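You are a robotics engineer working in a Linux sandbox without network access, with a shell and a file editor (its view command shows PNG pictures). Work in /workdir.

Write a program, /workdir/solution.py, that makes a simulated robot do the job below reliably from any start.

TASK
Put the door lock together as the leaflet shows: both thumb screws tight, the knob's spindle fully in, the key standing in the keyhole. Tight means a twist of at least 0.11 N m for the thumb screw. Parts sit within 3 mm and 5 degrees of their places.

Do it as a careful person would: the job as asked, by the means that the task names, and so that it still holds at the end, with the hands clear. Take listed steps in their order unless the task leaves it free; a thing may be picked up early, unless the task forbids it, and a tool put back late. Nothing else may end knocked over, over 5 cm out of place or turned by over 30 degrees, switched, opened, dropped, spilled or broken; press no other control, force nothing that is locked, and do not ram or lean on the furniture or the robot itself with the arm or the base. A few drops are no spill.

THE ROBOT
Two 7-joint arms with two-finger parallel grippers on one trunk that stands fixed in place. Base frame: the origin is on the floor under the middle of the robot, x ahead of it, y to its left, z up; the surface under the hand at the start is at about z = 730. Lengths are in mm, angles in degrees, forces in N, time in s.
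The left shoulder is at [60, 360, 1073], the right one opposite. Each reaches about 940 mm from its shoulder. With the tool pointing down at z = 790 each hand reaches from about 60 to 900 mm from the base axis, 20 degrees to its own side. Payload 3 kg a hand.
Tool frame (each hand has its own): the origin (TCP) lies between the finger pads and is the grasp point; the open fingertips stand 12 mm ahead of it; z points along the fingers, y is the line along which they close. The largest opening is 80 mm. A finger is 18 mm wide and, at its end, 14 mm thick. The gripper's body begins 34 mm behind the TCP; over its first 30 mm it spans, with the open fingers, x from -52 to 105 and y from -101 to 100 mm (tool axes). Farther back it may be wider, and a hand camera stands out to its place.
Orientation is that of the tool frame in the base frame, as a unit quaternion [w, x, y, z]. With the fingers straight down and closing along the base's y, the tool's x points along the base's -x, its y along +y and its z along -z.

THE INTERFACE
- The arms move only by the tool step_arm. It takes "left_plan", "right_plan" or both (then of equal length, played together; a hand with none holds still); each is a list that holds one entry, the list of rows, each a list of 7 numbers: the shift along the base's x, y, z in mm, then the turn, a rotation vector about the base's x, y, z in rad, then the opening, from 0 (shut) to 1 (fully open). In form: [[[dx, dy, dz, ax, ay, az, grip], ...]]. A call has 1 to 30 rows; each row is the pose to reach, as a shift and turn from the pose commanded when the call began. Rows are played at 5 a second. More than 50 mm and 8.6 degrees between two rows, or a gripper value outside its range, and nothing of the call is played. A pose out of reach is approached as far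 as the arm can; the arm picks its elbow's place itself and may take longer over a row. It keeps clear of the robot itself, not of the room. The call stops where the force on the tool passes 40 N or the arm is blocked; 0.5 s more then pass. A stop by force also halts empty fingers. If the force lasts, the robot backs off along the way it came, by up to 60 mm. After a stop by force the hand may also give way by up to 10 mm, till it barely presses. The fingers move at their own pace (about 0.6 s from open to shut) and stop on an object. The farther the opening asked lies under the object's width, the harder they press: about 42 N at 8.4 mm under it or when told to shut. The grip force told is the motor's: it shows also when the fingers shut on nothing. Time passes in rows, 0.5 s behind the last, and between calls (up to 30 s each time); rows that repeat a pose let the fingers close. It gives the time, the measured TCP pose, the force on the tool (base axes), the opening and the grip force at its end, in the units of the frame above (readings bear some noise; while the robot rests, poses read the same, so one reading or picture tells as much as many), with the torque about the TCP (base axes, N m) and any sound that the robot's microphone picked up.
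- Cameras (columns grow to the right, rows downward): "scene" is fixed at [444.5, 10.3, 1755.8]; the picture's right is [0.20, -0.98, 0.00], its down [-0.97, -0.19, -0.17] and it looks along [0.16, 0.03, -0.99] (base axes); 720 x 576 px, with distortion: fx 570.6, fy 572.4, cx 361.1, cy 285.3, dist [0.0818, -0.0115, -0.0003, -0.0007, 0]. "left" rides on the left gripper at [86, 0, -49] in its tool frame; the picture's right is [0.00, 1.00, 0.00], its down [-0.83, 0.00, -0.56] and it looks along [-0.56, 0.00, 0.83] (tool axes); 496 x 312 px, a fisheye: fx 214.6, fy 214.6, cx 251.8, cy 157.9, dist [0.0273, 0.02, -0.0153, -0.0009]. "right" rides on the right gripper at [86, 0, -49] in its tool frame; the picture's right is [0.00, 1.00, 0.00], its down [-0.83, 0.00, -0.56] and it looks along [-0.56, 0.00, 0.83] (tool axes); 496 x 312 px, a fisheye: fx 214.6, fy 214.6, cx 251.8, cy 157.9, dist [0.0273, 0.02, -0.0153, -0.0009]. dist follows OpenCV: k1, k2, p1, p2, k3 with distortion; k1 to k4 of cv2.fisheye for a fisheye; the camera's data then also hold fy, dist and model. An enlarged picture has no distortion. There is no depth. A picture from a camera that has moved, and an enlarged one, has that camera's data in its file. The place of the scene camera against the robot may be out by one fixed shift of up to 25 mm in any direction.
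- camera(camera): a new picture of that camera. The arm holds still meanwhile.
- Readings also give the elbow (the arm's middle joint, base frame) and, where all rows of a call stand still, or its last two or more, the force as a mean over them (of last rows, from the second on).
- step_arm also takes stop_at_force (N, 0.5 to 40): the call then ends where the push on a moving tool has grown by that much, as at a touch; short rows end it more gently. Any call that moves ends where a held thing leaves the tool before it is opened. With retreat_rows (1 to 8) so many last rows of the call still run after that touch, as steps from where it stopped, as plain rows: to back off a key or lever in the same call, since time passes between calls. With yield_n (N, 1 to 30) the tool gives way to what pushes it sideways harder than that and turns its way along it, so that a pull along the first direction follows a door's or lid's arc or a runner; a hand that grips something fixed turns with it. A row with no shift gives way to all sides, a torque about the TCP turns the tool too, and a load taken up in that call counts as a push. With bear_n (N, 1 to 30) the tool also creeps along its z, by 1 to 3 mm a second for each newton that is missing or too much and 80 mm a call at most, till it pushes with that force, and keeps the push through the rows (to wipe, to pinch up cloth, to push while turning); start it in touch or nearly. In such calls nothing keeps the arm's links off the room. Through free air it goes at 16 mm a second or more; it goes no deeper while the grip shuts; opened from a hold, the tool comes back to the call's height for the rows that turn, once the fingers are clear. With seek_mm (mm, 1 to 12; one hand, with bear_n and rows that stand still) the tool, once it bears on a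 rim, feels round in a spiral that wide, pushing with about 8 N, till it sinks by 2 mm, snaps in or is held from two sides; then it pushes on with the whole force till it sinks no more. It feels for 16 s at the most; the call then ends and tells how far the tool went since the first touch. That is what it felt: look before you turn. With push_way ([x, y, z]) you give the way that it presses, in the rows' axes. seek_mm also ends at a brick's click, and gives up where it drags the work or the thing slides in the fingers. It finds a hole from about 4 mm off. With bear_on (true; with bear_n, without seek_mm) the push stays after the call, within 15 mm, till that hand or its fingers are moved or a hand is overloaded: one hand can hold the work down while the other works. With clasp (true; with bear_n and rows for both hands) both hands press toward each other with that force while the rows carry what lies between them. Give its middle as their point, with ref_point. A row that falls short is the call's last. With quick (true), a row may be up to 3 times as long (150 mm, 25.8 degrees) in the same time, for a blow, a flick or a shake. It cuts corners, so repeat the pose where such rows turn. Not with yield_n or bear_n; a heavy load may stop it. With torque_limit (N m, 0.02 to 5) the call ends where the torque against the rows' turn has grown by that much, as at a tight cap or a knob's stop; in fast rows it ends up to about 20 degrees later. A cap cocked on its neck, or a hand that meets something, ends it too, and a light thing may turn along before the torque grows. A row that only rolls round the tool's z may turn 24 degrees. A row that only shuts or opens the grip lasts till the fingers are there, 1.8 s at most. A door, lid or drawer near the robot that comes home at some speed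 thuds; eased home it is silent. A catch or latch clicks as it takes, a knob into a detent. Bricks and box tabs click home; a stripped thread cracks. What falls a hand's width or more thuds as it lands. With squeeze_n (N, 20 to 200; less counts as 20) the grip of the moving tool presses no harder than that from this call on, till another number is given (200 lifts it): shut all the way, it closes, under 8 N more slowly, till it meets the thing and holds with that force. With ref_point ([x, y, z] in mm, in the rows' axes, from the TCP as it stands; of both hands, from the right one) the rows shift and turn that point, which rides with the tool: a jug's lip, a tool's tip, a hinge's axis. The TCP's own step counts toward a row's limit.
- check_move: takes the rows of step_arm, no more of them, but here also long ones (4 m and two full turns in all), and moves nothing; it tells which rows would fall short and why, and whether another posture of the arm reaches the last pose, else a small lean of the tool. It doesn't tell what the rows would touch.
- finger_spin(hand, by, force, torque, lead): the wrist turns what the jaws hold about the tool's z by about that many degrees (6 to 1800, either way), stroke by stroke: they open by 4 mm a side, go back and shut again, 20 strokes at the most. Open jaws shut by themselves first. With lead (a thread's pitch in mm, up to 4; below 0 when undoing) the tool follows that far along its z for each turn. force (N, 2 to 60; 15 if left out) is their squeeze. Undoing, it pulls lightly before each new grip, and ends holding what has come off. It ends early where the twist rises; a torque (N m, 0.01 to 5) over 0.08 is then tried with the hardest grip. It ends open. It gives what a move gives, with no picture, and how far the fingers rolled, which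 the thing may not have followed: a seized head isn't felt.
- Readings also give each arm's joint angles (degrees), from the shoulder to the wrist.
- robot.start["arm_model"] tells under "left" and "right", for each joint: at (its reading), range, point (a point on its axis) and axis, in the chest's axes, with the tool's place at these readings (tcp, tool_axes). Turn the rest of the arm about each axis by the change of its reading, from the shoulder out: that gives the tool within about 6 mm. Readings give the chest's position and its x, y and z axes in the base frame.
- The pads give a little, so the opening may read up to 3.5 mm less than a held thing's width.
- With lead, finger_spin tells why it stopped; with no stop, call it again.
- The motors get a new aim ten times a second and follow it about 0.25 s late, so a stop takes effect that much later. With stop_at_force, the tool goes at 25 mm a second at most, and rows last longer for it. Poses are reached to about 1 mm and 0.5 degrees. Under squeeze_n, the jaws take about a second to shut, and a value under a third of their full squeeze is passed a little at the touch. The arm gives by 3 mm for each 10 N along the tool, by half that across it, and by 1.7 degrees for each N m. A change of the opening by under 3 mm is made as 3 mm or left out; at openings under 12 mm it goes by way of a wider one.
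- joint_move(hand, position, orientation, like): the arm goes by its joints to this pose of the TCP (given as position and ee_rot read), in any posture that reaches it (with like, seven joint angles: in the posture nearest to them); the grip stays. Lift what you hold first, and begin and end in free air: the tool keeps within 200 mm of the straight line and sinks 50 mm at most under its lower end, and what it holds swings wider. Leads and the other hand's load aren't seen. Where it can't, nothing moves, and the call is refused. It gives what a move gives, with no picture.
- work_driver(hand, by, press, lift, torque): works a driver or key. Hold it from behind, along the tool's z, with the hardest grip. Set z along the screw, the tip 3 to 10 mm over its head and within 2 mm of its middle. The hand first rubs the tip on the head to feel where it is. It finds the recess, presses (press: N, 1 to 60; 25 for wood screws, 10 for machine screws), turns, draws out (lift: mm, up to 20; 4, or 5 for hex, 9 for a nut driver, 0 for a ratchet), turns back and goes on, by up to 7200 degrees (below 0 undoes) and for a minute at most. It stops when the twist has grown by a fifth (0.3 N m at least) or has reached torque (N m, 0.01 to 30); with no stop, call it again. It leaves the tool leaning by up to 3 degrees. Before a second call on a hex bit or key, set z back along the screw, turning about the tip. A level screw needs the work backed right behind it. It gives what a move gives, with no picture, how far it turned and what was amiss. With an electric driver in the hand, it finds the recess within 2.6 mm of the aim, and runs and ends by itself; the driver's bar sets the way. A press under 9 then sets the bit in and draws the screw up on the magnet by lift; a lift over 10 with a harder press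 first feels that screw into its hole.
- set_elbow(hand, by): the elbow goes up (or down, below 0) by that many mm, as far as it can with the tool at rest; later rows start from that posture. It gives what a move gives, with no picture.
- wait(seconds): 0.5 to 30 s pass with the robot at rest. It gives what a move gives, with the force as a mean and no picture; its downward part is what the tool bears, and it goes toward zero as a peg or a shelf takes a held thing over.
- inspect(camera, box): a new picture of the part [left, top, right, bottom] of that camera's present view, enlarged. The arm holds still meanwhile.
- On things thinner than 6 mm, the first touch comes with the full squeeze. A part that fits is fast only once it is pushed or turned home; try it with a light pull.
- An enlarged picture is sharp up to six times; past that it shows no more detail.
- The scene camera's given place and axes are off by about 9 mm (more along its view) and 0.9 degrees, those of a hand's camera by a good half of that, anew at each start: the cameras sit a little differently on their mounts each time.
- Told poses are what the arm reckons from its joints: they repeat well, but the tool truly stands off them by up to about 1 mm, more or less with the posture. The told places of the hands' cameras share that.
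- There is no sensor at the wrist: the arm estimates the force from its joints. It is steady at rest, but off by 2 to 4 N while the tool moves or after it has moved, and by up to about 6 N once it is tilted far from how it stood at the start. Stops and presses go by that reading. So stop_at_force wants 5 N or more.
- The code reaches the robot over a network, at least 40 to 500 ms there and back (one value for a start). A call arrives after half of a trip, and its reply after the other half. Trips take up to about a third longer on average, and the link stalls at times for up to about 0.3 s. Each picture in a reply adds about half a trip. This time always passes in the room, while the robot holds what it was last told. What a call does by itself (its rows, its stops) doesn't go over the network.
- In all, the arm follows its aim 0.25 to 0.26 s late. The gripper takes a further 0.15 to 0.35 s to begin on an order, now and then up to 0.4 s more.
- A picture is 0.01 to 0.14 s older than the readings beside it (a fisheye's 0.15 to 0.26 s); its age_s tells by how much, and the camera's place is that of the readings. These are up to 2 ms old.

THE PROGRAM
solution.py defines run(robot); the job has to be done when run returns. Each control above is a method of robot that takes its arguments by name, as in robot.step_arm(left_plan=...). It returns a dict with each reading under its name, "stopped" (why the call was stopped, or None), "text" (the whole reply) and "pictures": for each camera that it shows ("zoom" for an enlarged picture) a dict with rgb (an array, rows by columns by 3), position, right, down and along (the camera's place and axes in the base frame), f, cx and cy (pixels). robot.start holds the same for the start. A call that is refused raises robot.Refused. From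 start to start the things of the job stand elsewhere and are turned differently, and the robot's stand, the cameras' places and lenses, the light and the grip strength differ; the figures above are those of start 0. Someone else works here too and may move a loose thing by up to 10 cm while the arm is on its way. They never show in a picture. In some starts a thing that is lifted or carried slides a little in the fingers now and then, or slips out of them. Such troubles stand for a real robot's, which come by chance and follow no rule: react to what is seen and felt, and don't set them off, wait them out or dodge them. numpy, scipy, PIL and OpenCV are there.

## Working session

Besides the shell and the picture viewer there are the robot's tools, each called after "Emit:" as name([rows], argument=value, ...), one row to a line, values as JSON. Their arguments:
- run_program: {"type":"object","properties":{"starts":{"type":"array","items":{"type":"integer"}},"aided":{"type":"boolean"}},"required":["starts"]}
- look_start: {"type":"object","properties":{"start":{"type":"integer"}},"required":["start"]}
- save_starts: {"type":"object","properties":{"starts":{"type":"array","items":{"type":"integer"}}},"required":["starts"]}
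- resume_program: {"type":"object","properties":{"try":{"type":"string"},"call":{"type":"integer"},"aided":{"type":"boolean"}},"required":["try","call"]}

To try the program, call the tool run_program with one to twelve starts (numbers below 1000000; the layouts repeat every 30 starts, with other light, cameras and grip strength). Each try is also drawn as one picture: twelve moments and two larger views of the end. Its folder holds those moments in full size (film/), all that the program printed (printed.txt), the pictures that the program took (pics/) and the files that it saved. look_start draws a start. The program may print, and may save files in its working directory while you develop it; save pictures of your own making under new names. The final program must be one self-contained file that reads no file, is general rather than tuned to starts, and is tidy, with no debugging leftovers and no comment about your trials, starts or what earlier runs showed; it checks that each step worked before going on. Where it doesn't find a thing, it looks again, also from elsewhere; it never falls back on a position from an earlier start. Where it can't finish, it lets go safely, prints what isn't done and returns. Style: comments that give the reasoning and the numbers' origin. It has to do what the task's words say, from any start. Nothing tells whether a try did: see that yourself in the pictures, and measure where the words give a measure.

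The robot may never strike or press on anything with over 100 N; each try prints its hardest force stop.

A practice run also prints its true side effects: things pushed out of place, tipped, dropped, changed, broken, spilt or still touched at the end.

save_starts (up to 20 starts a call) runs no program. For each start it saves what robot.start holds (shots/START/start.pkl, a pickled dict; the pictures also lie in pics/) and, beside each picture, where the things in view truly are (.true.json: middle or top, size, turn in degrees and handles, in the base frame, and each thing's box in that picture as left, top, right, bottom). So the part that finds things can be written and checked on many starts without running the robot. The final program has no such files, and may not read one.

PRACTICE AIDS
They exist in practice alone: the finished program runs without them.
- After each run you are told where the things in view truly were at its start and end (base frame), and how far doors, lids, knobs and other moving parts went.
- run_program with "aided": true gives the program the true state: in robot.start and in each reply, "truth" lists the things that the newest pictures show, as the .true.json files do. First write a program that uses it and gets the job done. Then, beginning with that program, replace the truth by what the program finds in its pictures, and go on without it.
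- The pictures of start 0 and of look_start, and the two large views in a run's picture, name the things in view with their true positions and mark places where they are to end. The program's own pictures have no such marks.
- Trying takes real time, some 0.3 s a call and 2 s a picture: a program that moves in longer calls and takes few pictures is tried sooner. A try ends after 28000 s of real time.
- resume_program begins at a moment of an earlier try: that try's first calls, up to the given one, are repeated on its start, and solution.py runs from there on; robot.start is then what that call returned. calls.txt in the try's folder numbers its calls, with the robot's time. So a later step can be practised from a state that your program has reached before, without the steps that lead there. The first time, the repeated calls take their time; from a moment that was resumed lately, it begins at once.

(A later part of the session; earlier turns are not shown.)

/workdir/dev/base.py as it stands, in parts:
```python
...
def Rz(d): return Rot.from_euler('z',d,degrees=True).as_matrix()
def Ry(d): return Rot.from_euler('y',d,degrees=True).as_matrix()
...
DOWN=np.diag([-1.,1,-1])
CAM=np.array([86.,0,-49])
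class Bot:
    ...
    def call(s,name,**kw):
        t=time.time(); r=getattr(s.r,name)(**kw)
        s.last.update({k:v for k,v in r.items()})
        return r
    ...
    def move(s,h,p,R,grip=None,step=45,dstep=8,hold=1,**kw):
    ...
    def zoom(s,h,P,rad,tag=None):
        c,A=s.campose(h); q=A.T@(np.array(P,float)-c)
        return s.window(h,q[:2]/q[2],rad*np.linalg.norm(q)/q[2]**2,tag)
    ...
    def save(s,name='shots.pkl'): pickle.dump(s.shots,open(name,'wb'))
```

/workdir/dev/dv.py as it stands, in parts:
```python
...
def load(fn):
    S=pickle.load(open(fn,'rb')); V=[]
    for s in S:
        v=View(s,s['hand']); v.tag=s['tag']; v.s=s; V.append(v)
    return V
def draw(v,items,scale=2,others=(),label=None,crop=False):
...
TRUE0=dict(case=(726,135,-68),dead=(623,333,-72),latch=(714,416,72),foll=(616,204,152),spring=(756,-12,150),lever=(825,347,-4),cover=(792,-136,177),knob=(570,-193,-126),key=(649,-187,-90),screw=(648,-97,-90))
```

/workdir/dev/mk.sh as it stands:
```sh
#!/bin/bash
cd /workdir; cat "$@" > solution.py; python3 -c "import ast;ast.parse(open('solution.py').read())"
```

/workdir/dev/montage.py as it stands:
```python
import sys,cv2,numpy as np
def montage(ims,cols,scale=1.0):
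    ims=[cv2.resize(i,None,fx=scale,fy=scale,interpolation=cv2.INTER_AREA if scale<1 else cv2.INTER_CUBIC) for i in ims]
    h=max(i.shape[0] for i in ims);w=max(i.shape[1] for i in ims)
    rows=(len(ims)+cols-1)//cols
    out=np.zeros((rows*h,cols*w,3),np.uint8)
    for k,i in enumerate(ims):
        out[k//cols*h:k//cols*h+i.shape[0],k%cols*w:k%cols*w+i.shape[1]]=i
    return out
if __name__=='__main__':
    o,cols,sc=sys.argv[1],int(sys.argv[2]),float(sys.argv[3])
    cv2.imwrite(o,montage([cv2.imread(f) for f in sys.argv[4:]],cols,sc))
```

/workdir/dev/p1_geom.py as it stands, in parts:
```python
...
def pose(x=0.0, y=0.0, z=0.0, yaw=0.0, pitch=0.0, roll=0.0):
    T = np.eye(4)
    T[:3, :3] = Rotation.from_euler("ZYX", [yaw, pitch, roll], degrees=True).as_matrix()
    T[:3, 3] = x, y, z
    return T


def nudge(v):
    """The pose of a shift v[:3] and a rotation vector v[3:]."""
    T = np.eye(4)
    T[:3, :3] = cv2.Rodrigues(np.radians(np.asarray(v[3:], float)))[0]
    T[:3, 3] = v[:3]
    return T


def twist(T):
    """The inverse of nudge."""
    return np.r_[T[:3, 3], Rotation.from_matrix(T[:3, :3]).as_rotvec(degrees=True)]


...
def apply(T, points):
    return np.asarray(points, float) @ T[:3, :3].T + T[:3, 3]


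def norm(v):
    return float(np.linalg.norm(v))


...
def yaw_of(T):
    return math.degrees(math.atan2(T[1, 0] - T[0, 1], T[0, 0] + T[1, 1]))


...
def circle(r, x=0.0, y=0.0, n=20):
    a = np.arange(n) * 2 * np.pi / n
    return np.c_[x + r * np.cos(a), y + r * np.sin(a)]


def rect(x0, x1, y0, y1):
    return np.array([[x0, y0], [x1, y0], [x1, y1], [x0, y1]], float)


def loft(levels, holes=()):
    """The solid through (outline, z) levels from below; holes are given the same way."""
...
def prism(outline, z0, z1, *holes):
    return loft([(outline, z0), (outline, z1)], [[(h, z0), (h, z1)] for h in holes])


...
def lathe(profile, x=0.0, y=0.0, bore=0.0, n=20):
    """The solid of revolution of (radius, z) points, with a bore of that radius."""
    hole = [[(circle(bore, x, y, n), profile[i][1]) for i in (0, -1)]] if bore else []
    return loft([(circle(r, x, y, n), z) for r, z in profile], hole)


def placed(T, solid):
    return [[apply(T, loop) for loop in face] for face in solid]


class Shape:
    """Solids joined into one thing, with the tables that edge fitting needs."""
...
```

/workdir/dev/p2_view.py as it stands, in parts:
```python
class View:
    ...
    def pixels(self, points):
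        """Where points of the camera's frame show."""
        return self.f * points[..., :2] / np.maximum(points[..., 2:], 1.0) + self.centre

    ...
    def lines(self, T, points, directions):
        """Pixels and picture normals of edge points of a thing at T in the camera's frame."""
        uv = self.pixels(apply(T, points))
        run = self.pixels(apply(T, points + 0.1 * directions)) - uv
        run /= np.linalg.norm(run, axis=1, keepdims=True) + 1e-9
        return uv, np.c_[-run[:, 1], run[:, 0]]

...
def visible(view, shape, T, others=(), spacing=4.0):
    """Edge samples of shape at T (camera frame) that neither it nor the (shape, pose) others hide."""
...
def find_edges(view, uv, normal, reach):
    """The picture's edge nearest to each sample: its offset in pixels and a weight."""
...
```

View /workdir/out/a.png

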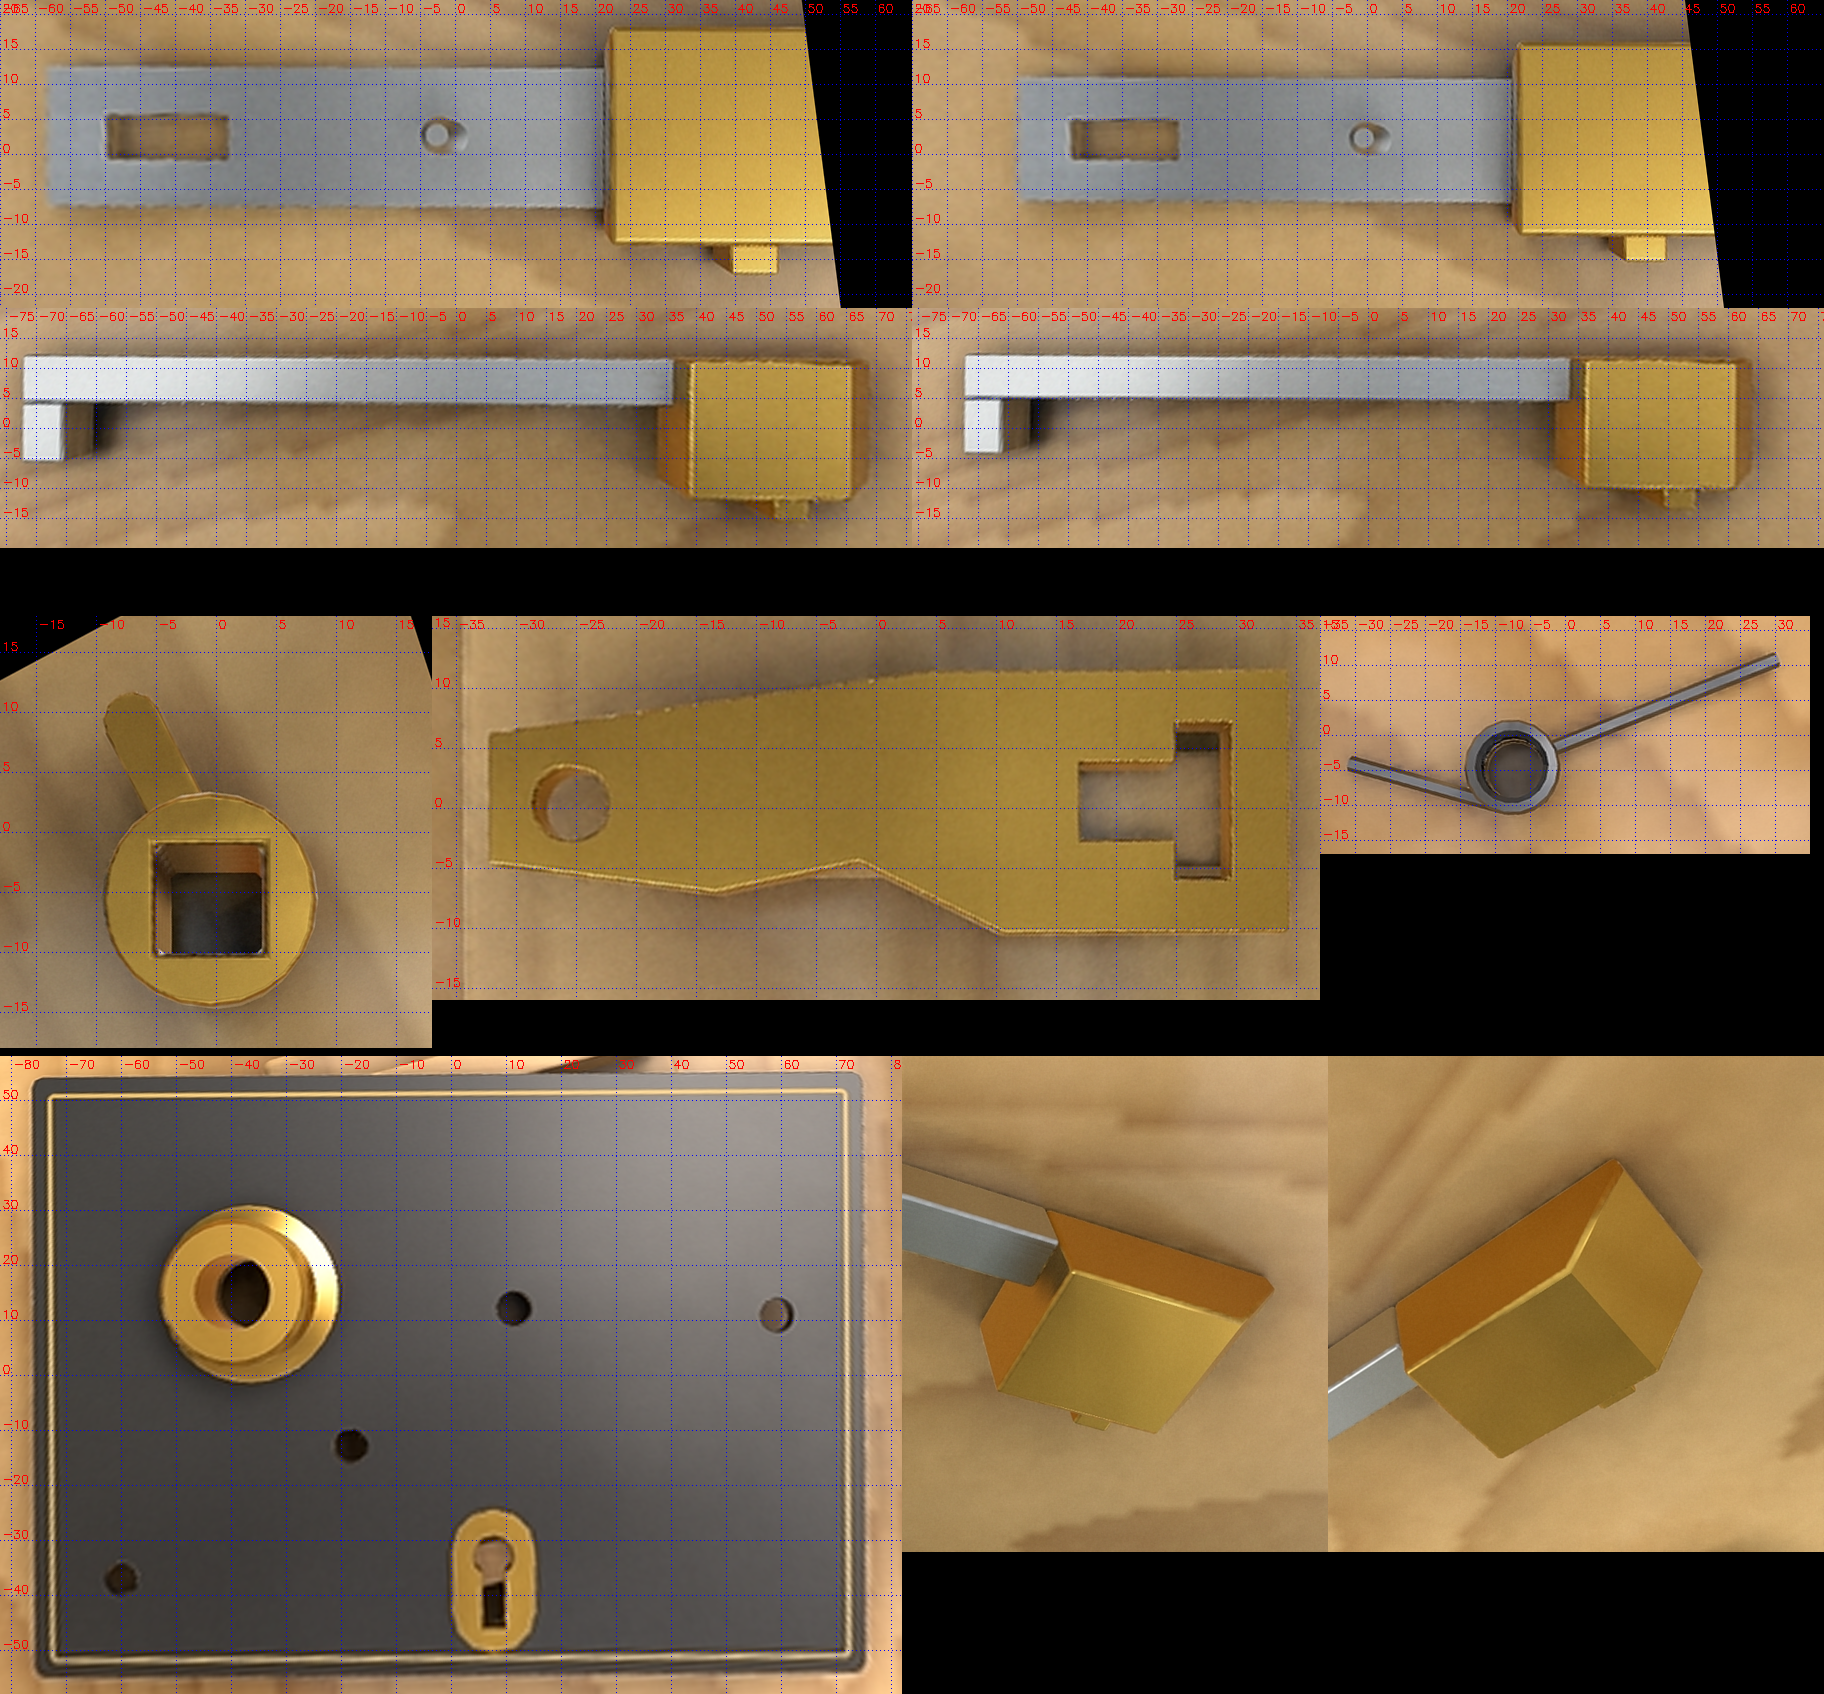

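```bash
cd /workdir; cat > dev/fitm.py <<'E'
exec(open('/workdir/dev/dv.py').read())
import types,time
def stadium(r,y0,y1,x=0,n=8):
    a=np.linspace(0,np.pi,n+1)
    return np.r_[np.c_[x+r*np.cos(a),y1+r*np.sin(a)],np.c_[x-r*np.cos(a),y0-r*np.sin(a)]]
def rod(a,b,r,n=8):
    a,b=np.array(a,float),np.array(b,float); d=b-a
    T=pose(*a,yaw=np.degrees(np.arctan2(d[1],d[0])),pitch=90-np.degrees(np.arcsin(d[2]/norm(d))))
    return placed(T,lathe([(r,0),(r,norm(d))],n=n))
def m_case(p):
    L,W,t,H,f=76,p.W,p.t,p.H,p.f
    wall=[(L,-W),(L,p.n0),(L-t,p.n0),(L-t,t-W),(t-L,t-W),(t-L,W-t),(L-t,W-t),(L-t,p.n3),(L,p.n3),(L,W),(-L,W),(-L,-W)]
    S=[prism(wall,0,H),box(L-t,L,p.n1,p.n2,0,H),box(t-L-1,L,t-W-1,W-t+1,0,f)]
    for k in '12': S.append(lathe([(p.br,f),(p.br,p.bh)],getattr(p,'bx'+k),getattr(p,'by'+k),p.bb))
    for k in 'ps': S.append(lathe([(getattr(p,k+'r'),f),(getattr(p,k+'r'),p.ph-p.pc),(getattr(p,k+'t'),p.ph)],getattr(p,k+'x'),getattr(p,k+'y'),n=14))
    for k in '12345': S.append(lathe([(p.gr,f),(p.gr,p.gh-p.gc),(p.gt,p.gh)],getattr(p,'gx'+k),getattr(p,'gy'+k),n=14))
    S.append(lathe([(p.ro,f),(p.ro,p.rh)],p.rx,p.ry,p.ri,n=24)); S.append(lathe([(p.ko,f),(p.ko,p.kh)],p.kx,p.ky,p.ki))
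    return Shape(*S)
def m_dead(p):
    return Shape(prism(rect(p.x0,p.x1,-p.w,p.w),0,p.t,rect(p.s0,p.s1,-p.sw,p.sw)),lathe([(p.r,p.t),(p.r,p.h-p.c),(p.rt,p.h)],n=14),box(p.x1,p.x2,-p.hw,p.hw,0,p.H),box(p.l0,p.l1,p.ly,-p.hw,0,p.lh))
def m_latch(p):
    head=placed(pose(roll=90),prism([(0,0),(p.x2,0),(p.x2,p.nz),(p.x1,p.H),(0,p.H)],-p.hw,p.hw))
    return Shape(prism([(p.x0,p.y1),(p.x0,p.hy),(p.hx,p.hy),(p.hx,p.y0),(0,p.y0),(0,p.y1)],0,p.t),head,box(p.l0,p.l1,p.ly,-p.hw,0,p.lh))
def m_foll(p):
    a=np.linspace(-np.pi/2,np.pi/2,7)
    arm=np.r_[[(p.r-1,-p.w)],np.c_[p.L+p.w*np.cos(a),p.w*np.sin(a)],[(p.r-1,p.w)]]
    return Shape(loft([(circle(p.r,n=24),0),(circle(p.r,n=24),p.H)],[[(rect(-p.s,p.s,-p.s,p.s),0),(rect(-p.s,p.s,-p.s,p.s),p.H)]]),placed(pose(yaw=p.a),prism(arm,p.z0,p.z1)))
def m_lever(p):
    o=[(p.x0,p.y0),(p.x1,p.y1),(p.x2,p.y1),(p.x2,p.y3),(p.x4,p.y3),(p.x5,p.y5),(p.x6,p.y6),(p.x0,p.y7)]
    w=[(p.w0,-p.wa),(p.w1,-p.wa),(p.w1,-p.wb),(p.w2,-p.wb),(p.w2,p.wc),(p.w1,p.wc),(p.w1,p.wa),(p.w0,p.wa)]
    return Shape(prism(o,0,p.t,circle(p.r,n=16),w))
def m_spring(p):
    return Shape(lathe([(p.ro,p.z0),(p.ro,p.H)],bore=p.ri),rod((p.ax,p.ay,p.az),(p.bx,p.by,p.az),p.w),rod((p.cx,p.cy,p.cz),(p.dx,p.dy,p.cz),p.w))
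def m_cover(p):
    holes=[circle(p.hr,getattr(p,'x'+k),getattr(p,'y'+k),14) for k in '12']+[circle(p.sr,getattr(p,'x'+k),getattr(p,'y'+k),14) for k in '34']
    a=np.linspace(-1,1,11)*(np.pi-np.arcsin(p.kw/p.kr))
    key=np.r_[np.c_[p.kx-p.kr*np.sin(a),p.ky+p.kr*np.cos(a)],[(p.kx-p.kw,p.kb),(p.kx+p.kw,p.kb)]]
    return Shape(prism(rect(-p.L,p.L,-p.W,p.W),0,p.t,*holes),prism(rect(-p.la,p.la,-p.lb,p.lb),p.t,p.t+0.05,rect(p.lw-p.la,p.la-p.lw,p.lw-p.lb,p.lb-p.lw)),
        lathe([(p.f0,p.t),(p.f0,p.fz),(p.f1,p.fy),(p.r,p.fy+0.01),(p.r,p.rz),(p.rt,p.H)],p.rx,p.ry,p.rb,n=24),prism(stadium(p.er,p.e0,p.e1,p.kx),p.t,p.eh,key))
def m_knob(p):
    prof=[(p.c0,p.z0),(p.c0,p.z1),(p.n,p.z2),(p.n2,p.z3)]+[(getattr(p,f'r{k}'),z) for k,z in enumerate((42,45,49,53,57,61,65,68,71))]+[(p.rt,p.H)]
    return Shape(box(-p.s,p.s,-p.s,p.s,0,p.z0),lathe(prof,n=24))
def m_key(p):
    bow=placed(pose(0,0,p.bz,pitch=90),prism(circle(p.ro),-p.t,p.t,circle(p.ri)))
    return Shape(lathe([(p.r,30),(p.r,p.c0),(p.cr,p.c1),(p.cr,p.c2),(p.r2,p.c3),(p.r2,p.bz-p.ro+0.5)],n=14),bow)
def m_screw(p): return Shape(lathe([(p.r,p.z0),(p.r,p.H-p.c),(p.rt,p.H)]))
M=dict(
case=(m_case,dict(W=55,t=3,H=20,f=3,n0=-27,n1=3,n2=23,n3=47,br=5.5,bh=20,bb=2.5,bx1=60,by1=12,bx2=-60,by2=-36,pr=2.6,pt=1.8,sr=2.6,st=1.8,ph=24,pc=2,px=-18,py=-12,sx=12,sy=13,gr=2,gt=1.2,gh=14,gc=1.5,gx1=-8,gy1=17,gx2=-15,gy2=35,gx3=-15,gy3=48,gx4=-34,gy4=32,gx5=-59,gy5=42,ro=12,ri=10,rh=6,rx=-36,ry=16,ko=5.6,ki=3.6,kh=6,kx=8.5,ky=-32.5),(0,0,0)),
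dead=(m_dead,dict(x0=-59,x1=21,x2=59,w=10,t=3,s0=-50,s1=-32,sw=3.2,r=2.4,rt=1.5,h=14,c=2,hw=14,H=15,l0=36,l1=42,ly=-18,lh=12),(0,2.3,0)),
latch=(m_latch,dict(x0=-109,y1=11,y0=3,hy=-6,hx=-102,t=9,x1=25,x2=35,nz=3,H=15,hw=11,l0=13,l1=18,ly=-15,lh=12),(36.5,1,0)),
foll=(m_foll,dict(r=8.8,H=17,s=4.6,a=115,L=17,w=2.1,z0=3,z1=12),(-0.5,-5.6,0)),
lever=(m_lever,dict(x0=-7,y0=5.8,x1=28.5,y1=11,x2=59.7,y3=-10.8,x4=35.7,x5=24,y5=-4.7,x6=12,y6=-7.2,y7=-4.8,r=3.2,t=3,w0=42.2,w1=50.2,w2=55.2,wa=3.3,wb=6.5,wc=6.8),(-25.5,0.5,20)),
spring=(m_spring,dict(ro=5.8,ri=4,z0=1,H=14,w=0.9,ax=-3,ay=-5,az=1,bx=-23,by=0.8,cx=5,cy=2.3,cz=3,dx=37,dy=15),(-7.6,-5,0)),
cover=(m_cover,dict(L=76,W=55,t=2.5,hr=3.2,sr=3.2,x1=-18,y1=-12,x2=12,y2=13,x3=60,y3=12,x4=-60,y4=-36,kx=8,ky=-32.5,kr=3.6,kw=2.1,kb=-45.5,la=73,lb=52,lw=0.8,f0=16,fz=3.2,f1=13,fy=5,r=12,rz=12.5,rt=10.8,H=14,rx=-36,ry=16,rb=6.5,er=7.7,e0=-42,e1=-32,eh=3),(-0.5,0,18)),
knob=(m_knob,dict(s=4,z0=28,c0=11,z1=31,n=8,z2=33,n2=8,z3=40,r0=11,r1=16.5,r2=20.5,r3=22.5,r4=23,r5=22,r6=19.5,r7=16,r8=11,rt=3,H=73.6),(0,0,0)),
key=(m_key,dict(r=3,c0=43,cr=4.5,c1=44.5,c2=45.5,c3=47,r2=3,bz=62.5,ro=13.5,ri=8,t=2),(0,0,6)),
screw=(m_screw,dict(r=8,z0=9,H=20,c=1,rt=7),(0,0,27)),
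)
FING=Shape(*[box(-11,11,s*38,s*58,-40,13) if s>0 else box(-11,11,-58,-38,-40,13) for s in(-1,1)])
MOUNT=np.eye(4); MOUNT[:3,:3]=Rotation.from_matrix(np.array([[0,1,0],[-0.8268,0,-0.5625],[-0.5625,0,0.8268]]).T).as_matrix(); MOUNT[:3,3]=86,0,-48.7
def build(n,P): return M[n][0](types.SimpleNamespace(**P))
def fit(V,names,state,iters,hand,tagof={},sig=(0.35,0.06),shape_sig=1.5):
    P,O,X,C=state['P'],state['O'],state['X'],state['C']
    views=[(i,v,[n for n in names if tagof.get(n,n)==v.tag]) for i,v in enumerate(V) if v.hand==hand]; views=[w for w in views if w[2]]
    gid=lambda v:tuple(v.s['tcp'])
    idx={};N=6
    for n in names: idx[n]=N; N+=6+len(P[n])
    for i,v,_ in views:
        if gid(v) not in idx: idx[gid(v)]=N; N+=6; C.setdefault(gid(v),np.zeros(6))
    for reach,free in iters:
        Hs=np.zeros((N,N)); g=np.zeros(N); R={n:[] for n in names}
        sh={n:build(n,P[n]) for n in names}
        dsh={n:[build(n,{**P[n],k:P[n][k]+0.01}) for k in P[n]] if free else [] for n in names}
        for i,v,ns in views:
          for n in ns:
            cam=v.told@nudge(X[hand])@nudge(C[gid(v)]); T=inv(cam)@O[n]
            e,t=visible(v,sh[n],T,[(FING,inv(MOUNT@nudge(X[hand])))],spacing=3)
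            if len(e)<10: continue
            pts,d=sh[n].at(e,t); uv,nr=v.lines(T,pts,d)
            mm=v.f/apply(T,pts)[:,2].mean()
            rp=int(max(2,round(reach*mm))); off,w=find_edges(v,uv,nr,rp); w=w/(1+(off/max(0.6,rp*0.3))**2)**2
            R[n].append(np.c_[off/mm,w])
            D=lambda T2,p2=pts:((v.pixels(apply(T2,p2))-uv)*nr).sum(1)/0.01
            Jc=np.array([D(inv(nudge(0.01*u))@T) for u in np.eye(6)]).T; Jo=np.array([D(T@nudge(0.01*u)) for u in np.eye(6)]).T
            Js=np.array([D(T,s.at(e,t)[0]) for s in dsh[n]]).T if free else np.zeros((len(e),len(P[n])))
            J=np.hstack([Jc,Jc,Jo,Js]); cols=np.r_[0:6,idx[gid(v)]+np.arange(6),idx[n]+np.arange(6+len(P[n]))]
            w=w/1.5**2
            Hs[np.ix_(cols,cols)]+=J.T@(J*w[:,None]); g[cols]+=J.T@(w*off)
        def prior(a,s,val):
            s=np.array(s,float); k=a+np.arange(len(s)); Hs[k,k]+=1/s**2; g[k]-=val/s**2
        prior(0,[5]*3+[.5]*3,X[hand])
        for k,a in idx.items():
            if k in names:
                prior(a,[5,5,0.002 if k in('case','key','screw') else 0.3,0.05,0.05,5 if k not in('screw',) else 0.01],np.array([0,0,O[k][2,3]-730-M[k][2][2],*twist(pose(yaw=-yaw_of(O[k]))@O[k])[3:5],0]))
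                prior(a+6,[shape_sig]*len(P[k]),np.array([P[k][q]-M[k][1][q] for q in P[k]]))
            else: prior(a,[sig[0]]*3+[sig[1]]*3,C[k])
        x=np.linalg.solve(Hs,g)
        X[hand]=X[hand]+x[:6]
        for k,a in idx.items():
            if k in names:
                O[k]=O[k]@nudge(x[a:a+6])
                if free:
                    for j,q in enumerate(P[k]): P[k][q]+=x[a+6+j]
            else: C[k]=C[k]+x[a:a+6]
    print(hand,X[hand],'corr rms',np.array([C[k] for k in idx if k not in names]).std(0))
    for n in names:
        r=np.vstack(R[n]); print(n,'rms %.3f w %.2f'%(np.sqrt((r[:,0]**2*r[:,1]).sum()/r[:,1].sum()),r[:,1].mean()),O[n][:3,3],round(yaw_of(O[n]),2),' '.join(f'{k}={v:.2f}' for k,v in P[n].items()))
def fresh():
    return dict(P={n:dict(M[n][1]) for n in M},O={n:pose(TRUE0[n][0],TRUE0[n][1],730,TRUE0[n][2])@pose(*M[n][2]) for n in M},X=pickle.load(open('/workdir/dev/he0.pkl','rb')),C={})
def show(V,st,i,n,scale=1.5,crop=False):
    v=V[i]; return draw(v,[(build(n,st['P'][n]),inv(v.told@nudge(st['X'][v.hand])@nudge(st['C'].get(tuple(v.s['tcp']),np.zeros(6))))@st['O'][n])],scale,label=i,crop=crop)
E
cat > /tmp/t3.py <<'E'
exec(open('/workdir/dev/fitm.py').read())
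V=load('dev/orbit0.pkl'); st=fresh()
it=[(2,0),(2,0),(2,1),(2,1),(1.5,1),(1.5,1),(1,1),(1,1),(0.7,1),(0.7,1),(0.5,1),(0.5,1)]
fit(V,['case','dead','latch','foll','lever'],st,it,'left')
fit(V,['spring','cover','knob','key','screw'],st,it,'right',dict(key='knob',screw='knob'))
pickle.dump(st,open('dev/st.pkl','wb'))
ims=[show(V,st,i,n,1.25) for i,n in ((7,'case'),(14,'case'),(63,'dead'),(113,'latch'),(128,'foll'),(156,'spring'),(167,'cover'),(198,'knob'),(199,'key'))]
cv2.imwrite('out/a.png',montage(ims,3))
E
time python3 /tmp/t3.py
```

```text
left [ 3.8  -4.78 -2.89 -0.24  0.09 -0.24] corr rms [0.11 0.15 0.2  0.04 0.03 0.03]
case rms 0.075 w 0.57 [726.42 135.12 730.  ] -67.82 W=54.98 t=2.75 H=20.56 f=2.65 n0=-27.70 n1=1.67 n2=22.41 n3=45.82 br=5.52 bh=20.33 bb=2.51 bx1=60.18 by1=10.55 bx2=-60.15 by2=-37.10 pr=2.63 pt=1.63 sr=2.62 st=1.63 ph=24.27 pc=3.01 px=-18.05 py=-12.98 sx=12.02 sy=12.07 gr=2.03 gt=1.01 gh=13.78 gc=2.99 gx1=-8.01 gy1=16.59 gx2=-15.01 gy2=34.52 gx3=-15.03 gy3=47.73 gx4=-33.55 gy4=31.59 gx5=-58.71 gy5=41.13 ro=11.77 ri=9.56 rh=6.16 rx=-36.08 ry=15.07 ko=5.35 ki=3.70 kh=5.75 kx=8.03 ky=-33.01
dead rms 0.068 w 0.57 [625.13 334.27 729.83] -72.19 x0=-57.97 x1=22.17 x2=59.83 w=9.97 t=2.85 s0=-49.41 s1=-31.96 sw=3.32 r=2.42 rt=1.42 h=14.55 c=1.46 hw=13.65 H=14.74 l0=38.06 l1=44.17 ly=-17.91 lh=11.86
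latch rms 0.084 w 0.53 [724.73 450.68 730.12] 71.65 x0=-108.00 y1=10.86 y0=3.31 hy=-6.68 hx=-101.28 t=8.56 x1=25.12 x2=36.15 nz=2.30 H=14.35 hw=10.85 l0=14.88 l1=19.81 ly=-14.85 lh=11.49
foll rms 0.069 w 0.55 [619.04 208.67 730.4 ] 151.74 r=8.90 H=16.66 s=4.67 a=113.18 L=18.33 w=2.49 z0=4.25 z1=9.96
lever rms 0.081 w 0.65 [799.61 349.23 750.  ] -3.72 x0=-6.90 y0=5.89 x1=30.28 y1=10.93 x2=60.02 y3=-10.90 x4=36.05 x5=24.04 y5=-4.88 x6=12.18 y6=-7.39 y7=-4.92 r=3.19 t=2.74 w0=42.48 w1=50.48 w2=55.25 wa=3.34 wb=6.59 wc=6.57
right [ 1.6  -1.76  0.42  0.27 -0.25  0.07] corr rms [0.15 0.16 0.14 0.03 0.02 0.03]
spring rms 0.097 w 0.30 [765.12 -11.25 730.11] 149.28 ro=5.74 ri=4.38 z0=2.39 H=14.10 w=0.84 ax=-3.42 ay=-4.73 az=2.01 bx=-23.65 by=0.69 cx=5.74 cy=2.98 cz=3.22 dx=37.84 dy=16.03
cover rms 0.088 w 0.66 [ 792.52 -135.98  748.43] 177.36 L=75.65 W=54.69 t=3.06 hr=3.25 sr=2.97 x1=-18.07 y1=-12.96 x2=11.94 y2=12.11 x3=60.05 y3=10.61 x4=-60.17 y4=-36.99 kx=7.94 ky=-33.02 kr=3.82 kw=2.12 kb=-46.18 la=72.99 lb=51.92 lw=0.74 f0=16.12 fz=3.72 f1=13.00 fy=5.27 r=12.58 rz=11.36 rt=11.58 H=13.81 rx=-36.18 ry=15.12 rb=6.40 er=7.53 e0=-42.96 e1=-32.09 eh=3.25
knob rms 0.088 w 0.57 [ 569.91 -193.06  731.2 ] -126.25 s=3.73 z0=27.79 c0=11.02 z1=30.75 n=8.94 z2=32.72 n2=7.66 z3=39.94 r0=11.00 r1=17.21 r2=20.15 r3=22.44 r4=23.10 r5=22.23 r6=21.00 r7=17.46 r8=13.82 rt=3.00 H=73.60
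key rms 0.105 w 0.43 [ 649.02 -186.63  736.  ] -89.58 r=3.03 c0=43.30 cr=4.55 c1=43.97 c2=46.95 c3=45.84 r2=2.99 bz=63.14 ro=13.16 ri=8.18 t=1.79
screw rms 0.107 w 0.55 [648.42 -96.57 757.  ] -90.0 r=7.87 z0=10.40 H=21.19 c=1.25 rt=7.07
real	0m52.699s
user	1m20.114s
sys	0m2.655s
```

View /workdir/out/a.png

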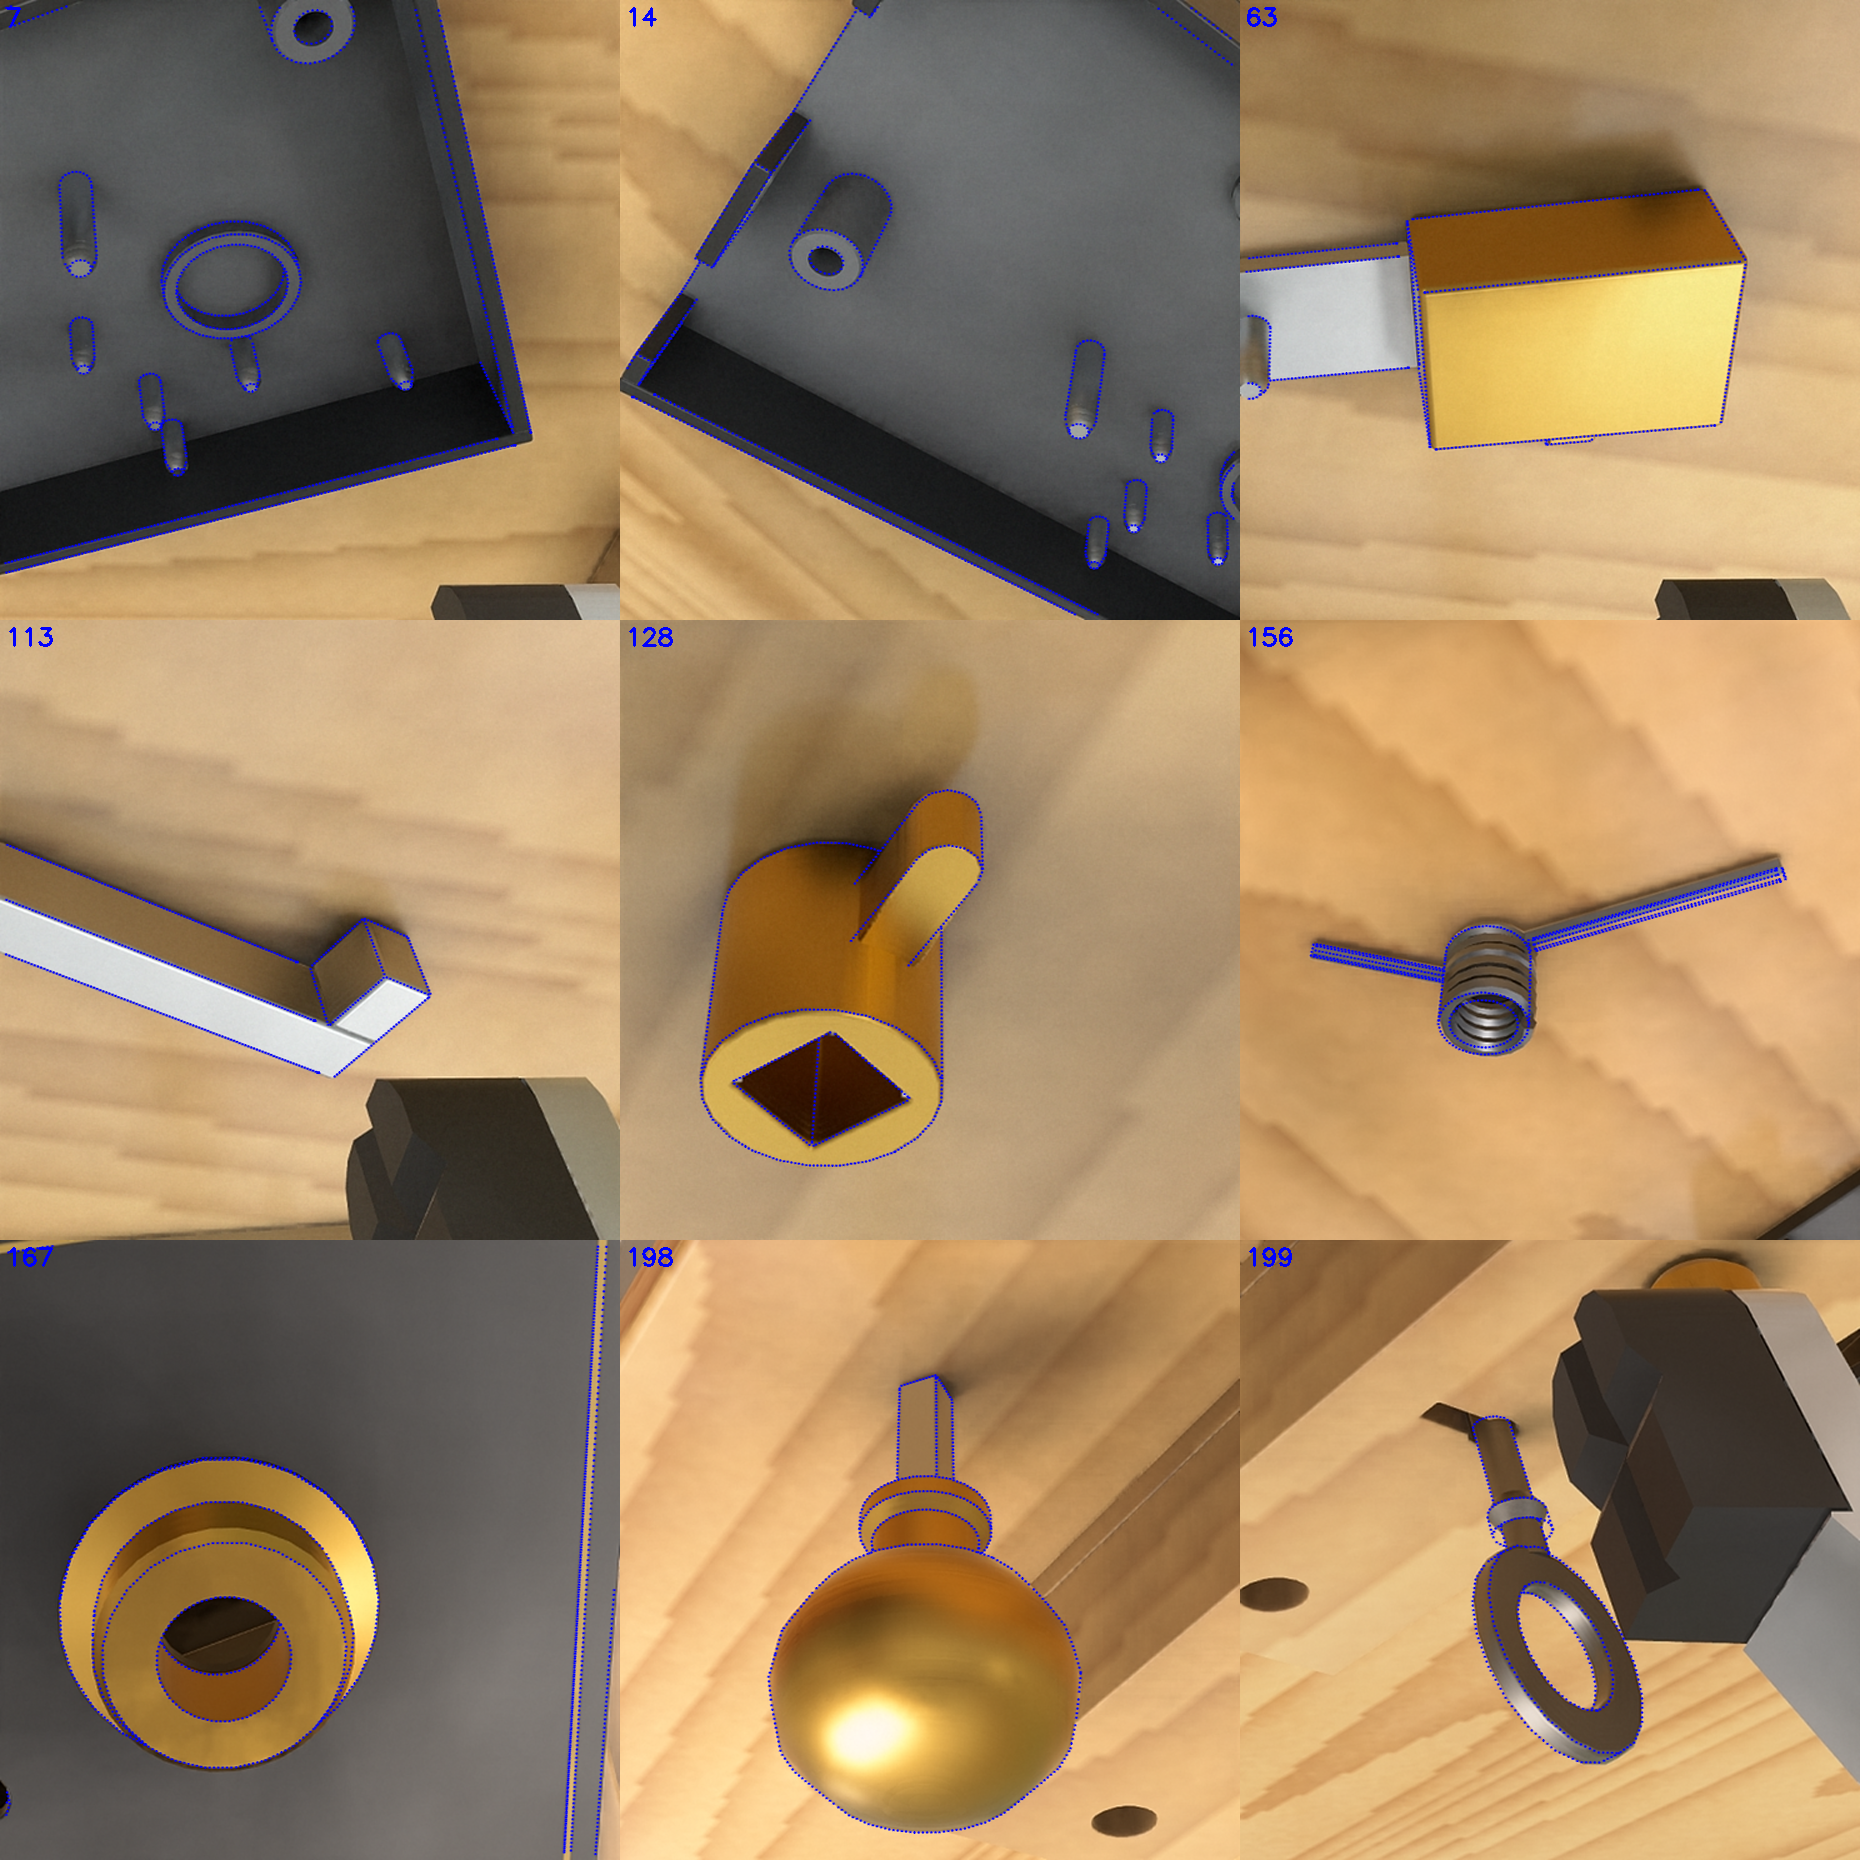

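```bash
cd /workdir
cat > dev/e4.py <<'E'
def run(robot):
    b=Bot(robot)
    P=np.array([620,60,900.])
    b.move('left',P+[0,100,0],DOWN)
    b.move('right',[620,-330,950],DOWN)
    R=Rz(90)@Ry(-90)@DOWN   # tool horizontal, pointing +y; camera underneath
    R=Rz(90)@Ry(-75)@DOWN
    c=P+[0,-215,-5]
    b.move('right',c-R@CAM+[0,-60,0],R); b.move('right',c-R@CAM,R)
    for yaw,g in ((90,0.4),(90,0.0),(0,0.4),(45,0.9),(70,0.9),(-90,0.4)):
        r=b.move('left',P,Rz(yaw)@DOWN,grip=g,hold=5)
        print(yaw,g,r['stopped'],r['left_grip_width'],r['left_gripper_force'])
        for rad,dz in ((42,15),(130,50)):
            z=b.zoom('right',P+[0,0,dz],rad,'fing'); 
        own=b.zoom('left',P,32+25*g,'own'); 
    b.move('right',[560,-350,1000],DOWN)
    # small moves
    b.move('left',[700,135,850],DOWN,grip=0.25,hold=3)
    def rows(rr,**kw): return b.call('step_arm',left_plan=[[[float(v) for v in x] for x in rr]],**kw)
    last=b.zoom('left',[700,135,740],60)['position']
    for d in ([.3,0,0],[.3,0,0],[-.3,0,0],[0,.3,0],[0,-.3,0],[0,0,-1],[0,0,-20],[0,0,20],[2,0,0],[0,0,0]):
        r=rows([[*d,0,0,0,.25]]); z=b.zoom('left',[700,135,740],60); print(d,(z['position']-last).round(2),r['left_contact_force'],r['left_grip_width']); last=z['position']
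    # take the case by the middle of its -y wall and shift it
    W=np.array([726.4,135.1,0])+Rz(-67.8)@[0,-53.5,0]
    R=Rz(-67.8)@DOWN
    b.move('left',W+[0,0,800],R,grip=0.25,hold=2)
    b.move('left',W+[0,0,749],R,hold=2)
    b.zoom('left',W+[0,0,745],50,'wall')
    r=b.move('left',W+[0,0,749],R,grip=0,hold=5); print(r['text'][:330])
    b.zoom('left',W+[0,0,745],50,'wall')
    r=b.move('left',W+[0,0,800],R,step=10,hold=3); print(r['text'][:330])
    b.zoom('left',W+[0,0,795],100,'wall')
    r=b.move('left',W+[-60,-120,800],Rz(-20)@DOWN,step=20,hold=3); print(r['text'][:330])
    b.zoom('left',W+[-60,-120,795],100,'wall')
    r=b.move('left',W+[-60,-120,747],Rz(-20)@DOWN,step=10,stop_at_force=8); print(r['text'][:430])
    b.move('left',b.pose('left')[0],Rz(-20)@DOWN,grip=0.25,hold=4)
    b.move('left',W+[-60,-120,850],Rz(-20)@DOWN)
    b.save()
E
dev/mk.sh dev/base.py dev/e4.py
```

```text
(no output)
```

Emit:
run_program(starts=[0])

```text
start 0: the program ran to its end; ended at 71 s after 63 calls; force stops 0; side effects: none; picture: runs/008_start0/film.png
truly, at the start (base frame, mm): lock case middle [726.0, 135.0, 742.0], turned -68.0 degrees; dead bolt middle [623.0, 333.0, 737.0], turned -72.0 degrees; latch bolt middle [714.0, 416.0, 737.0], turned 72.0 degrees; square-holed follower middle [616.0, 204.0, 739.0], turned 152.0 degrees; latch spring middle [756.0, -12.0, 737.0], turned 150.0 degrees; lock lever middle [829.0, 402.0, 751.0], turned -4.0 degrees; lock lever middle [825.0, 347.0, 751.0], turned -4.0 degrees; lock lever middle [822.0, 293.0, 751.0], turned -4.0 degrees; lock cover middle [792.0, -136.0, 755.0], turned 177.0 degrees; door knob middle [570.0, -193.0, 767.0], turned -126.0 degrees; iron key middle [649.0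, -187.0, 774.0], turned -90.0 degrees; thumb screw middle [648.0, -97.0, 767.0], turned -90.0 degrees; thumb screw middle [648.0, -142.0, 767.0], turned -90.0 degrees; screw holder middle [649.0, -172.0, 748.0], turned -90.0 degrees; cover holder middle [775.0, -149.0, 739.0], turned -78.0 degrees; lever holder middle [829.0, 347.0, 740.0], turned -94.0 degrees
truly, at the end (base frame, mm): lock case middle [635.0, 45.0, 742.0], turned -20.0 degrees; dead bolt middle [623.0, 333.0, 737.0], turned -72.0 degrees; latch bolt middle [714.0, 416.0, 737.0], turned 72.0 degrees; square-holed follower middle [616.0, 204.0, 739.0], turned 152.0 degrees; latch spring middle [756.0, -12.0, 737.0], turned 150.0 degrees; lock lever middle [829.0, 402.0, 751.0], turned -4.0 degrees; lock lever middle [825.0, 347.0, 751.0], turned -4.0 degrees; lock lever middle [822.0, 293.0, 751.0], turned -4.0 degrees; lock cover middle [792.0, -136.0, 755.0], turned 177.0 degrees; door knob middle [570.0, -193.0, 767.0], turned -126.0 degrees; iron key middle [649.0, -187.0, 774.0], turned -90.0 degrees; thumb screw middle [648.0, -97.0, 767.0], turned -90.0 degrees; thumb screw middle [648.0, -142.0, 767.0], turned -90.0 degrees; screw holder middle [649.0, -172.0, 748.0], turned -90.0 degrees; cover holder middle [775.0, -149.0, 739.0], turned -78.0 degrees; lock leaflet middle [999.0, 63.0, 863.0], turned -88.0 degrees
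90 0.4 None 32.2 0.0
90 0.0 None 0.0 30.7
0 0.4 None 32.0 0.0
45 0.9 None 72.0 0.1
70 0.9 None 72.0 0.0
-90 0.4 None 32.0 0.2
[0.3, 0, 0] [0. 0. 0.] [-0.9, 0.8, 0.9] 20.0
[0.3, 0, 0] [0. 0. 0.] [-0.9, 0.8, 1.0] 20.0
[-0.3, 0, 0] [0. 0. 0.] [-0.9, 0.8, 1.0] 20.0
[0, 0.3, 0] [0. 0. 0.] [-0.9, 0.8, 1.0] 20.0
[0, -0.3, 0] [0. 0. 0.] [-0.9, 0.8, 0.9] 20.0
[0, 0, -1] [-0.1  0.  -0.8] [-0.8, 0.5, 1.3] 20.0
[0, 0, -20] [  0.5  -0.1 -20.4] [-1.3, 0.6, 1.3] 20.0
[0, 0, 20] [-0.3  0.3 20.4] [-0.4, 0.7, 0.5] 20.0
[2, 0, 0] [ 2.2  0.4 -0.2] [-0.9, 0.8, 0.6] 20.0
[0, 0, 0] [-0.1  0.   0.1] [-0.9, 0.8, 0.7] 20.0
t: 58.4
left_position: [676.3, 114.8, 749.3]
left_ee_rot: [0.001, 0.558, 0.83, -0.001]
left_contact_force: [-2.6, -0.1, 1.1]
left_mean force: [-2.54, -0.06, 1.28]
left_torque: [0.01, -0.1, 0.04]
left_grip_width: 2.9
left_gripper_force: 42.0
left_joint angles: [8.0, 49.0, 14.6, 97.1, -18.7, 36.2, -34.9]
left_elbow: [345.1, 299.1,
t: 61.0
left_position: [676.7, 115.4, 799.9]
left_ee_rot: [-0.003, 0.558, 0.829, 0.003]
left_contact_force: [-0.6, -0.3, -5.9]
left_mean force: [-0.8, -0.27, -5.85]
left_torque: [-0.12, 0.27, -0.04]
left_grip_width: 2.9
left_gripper_force: 41.2
left_joint angles: [7.1, 43.0, 15.9, 99.2, -17.4, 40.5, -35.4]
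left_elbow: [329.0, 30
t: 63.9
left_position: [617.4, -6.0, 800.2]
left_ee_rot: [0.002, 0.173, 0.985, 0.0]
left_contact_force: [-0.9, 0.2, -3.9]
left_mean force: [-0.47, 0.63, -4.07]
left_torque: [-0.29, -0.03, -0.05]
left_grip_width: 2.9
left_gripper_force: 41.3
left_joint angles: [25.9, 42.2, 8.0, 99.0, -8.6, 39.2, 18.7]
left_elbow: [300.1, 230.0, 1
t: 67.1
left_position: [617.6, -5.6, 749.4]
left_ee_rot: [0.001, 0.173, 0.985, 0.002]
left_contact_force: [-0.1, 1.0, 0.7]
left_torque: [-0.3, -0.33, 0.07]
left_grip_width: 2.9
left_gripper_force: 41.8
left_joint angles: [26.7, 48.4, 7.0, 96.6, -9.4, 35.5, 19.2]
left_elbow: [315.0, 219.9, 1221.9]
right_position: [560.3, -350.0, 1000.7]
right_ee_rot: [0.003, 0.004, 1.0, 0.0]
right_contact_force: [-0.6, 0.1, 1.1]
right_torque: [
```

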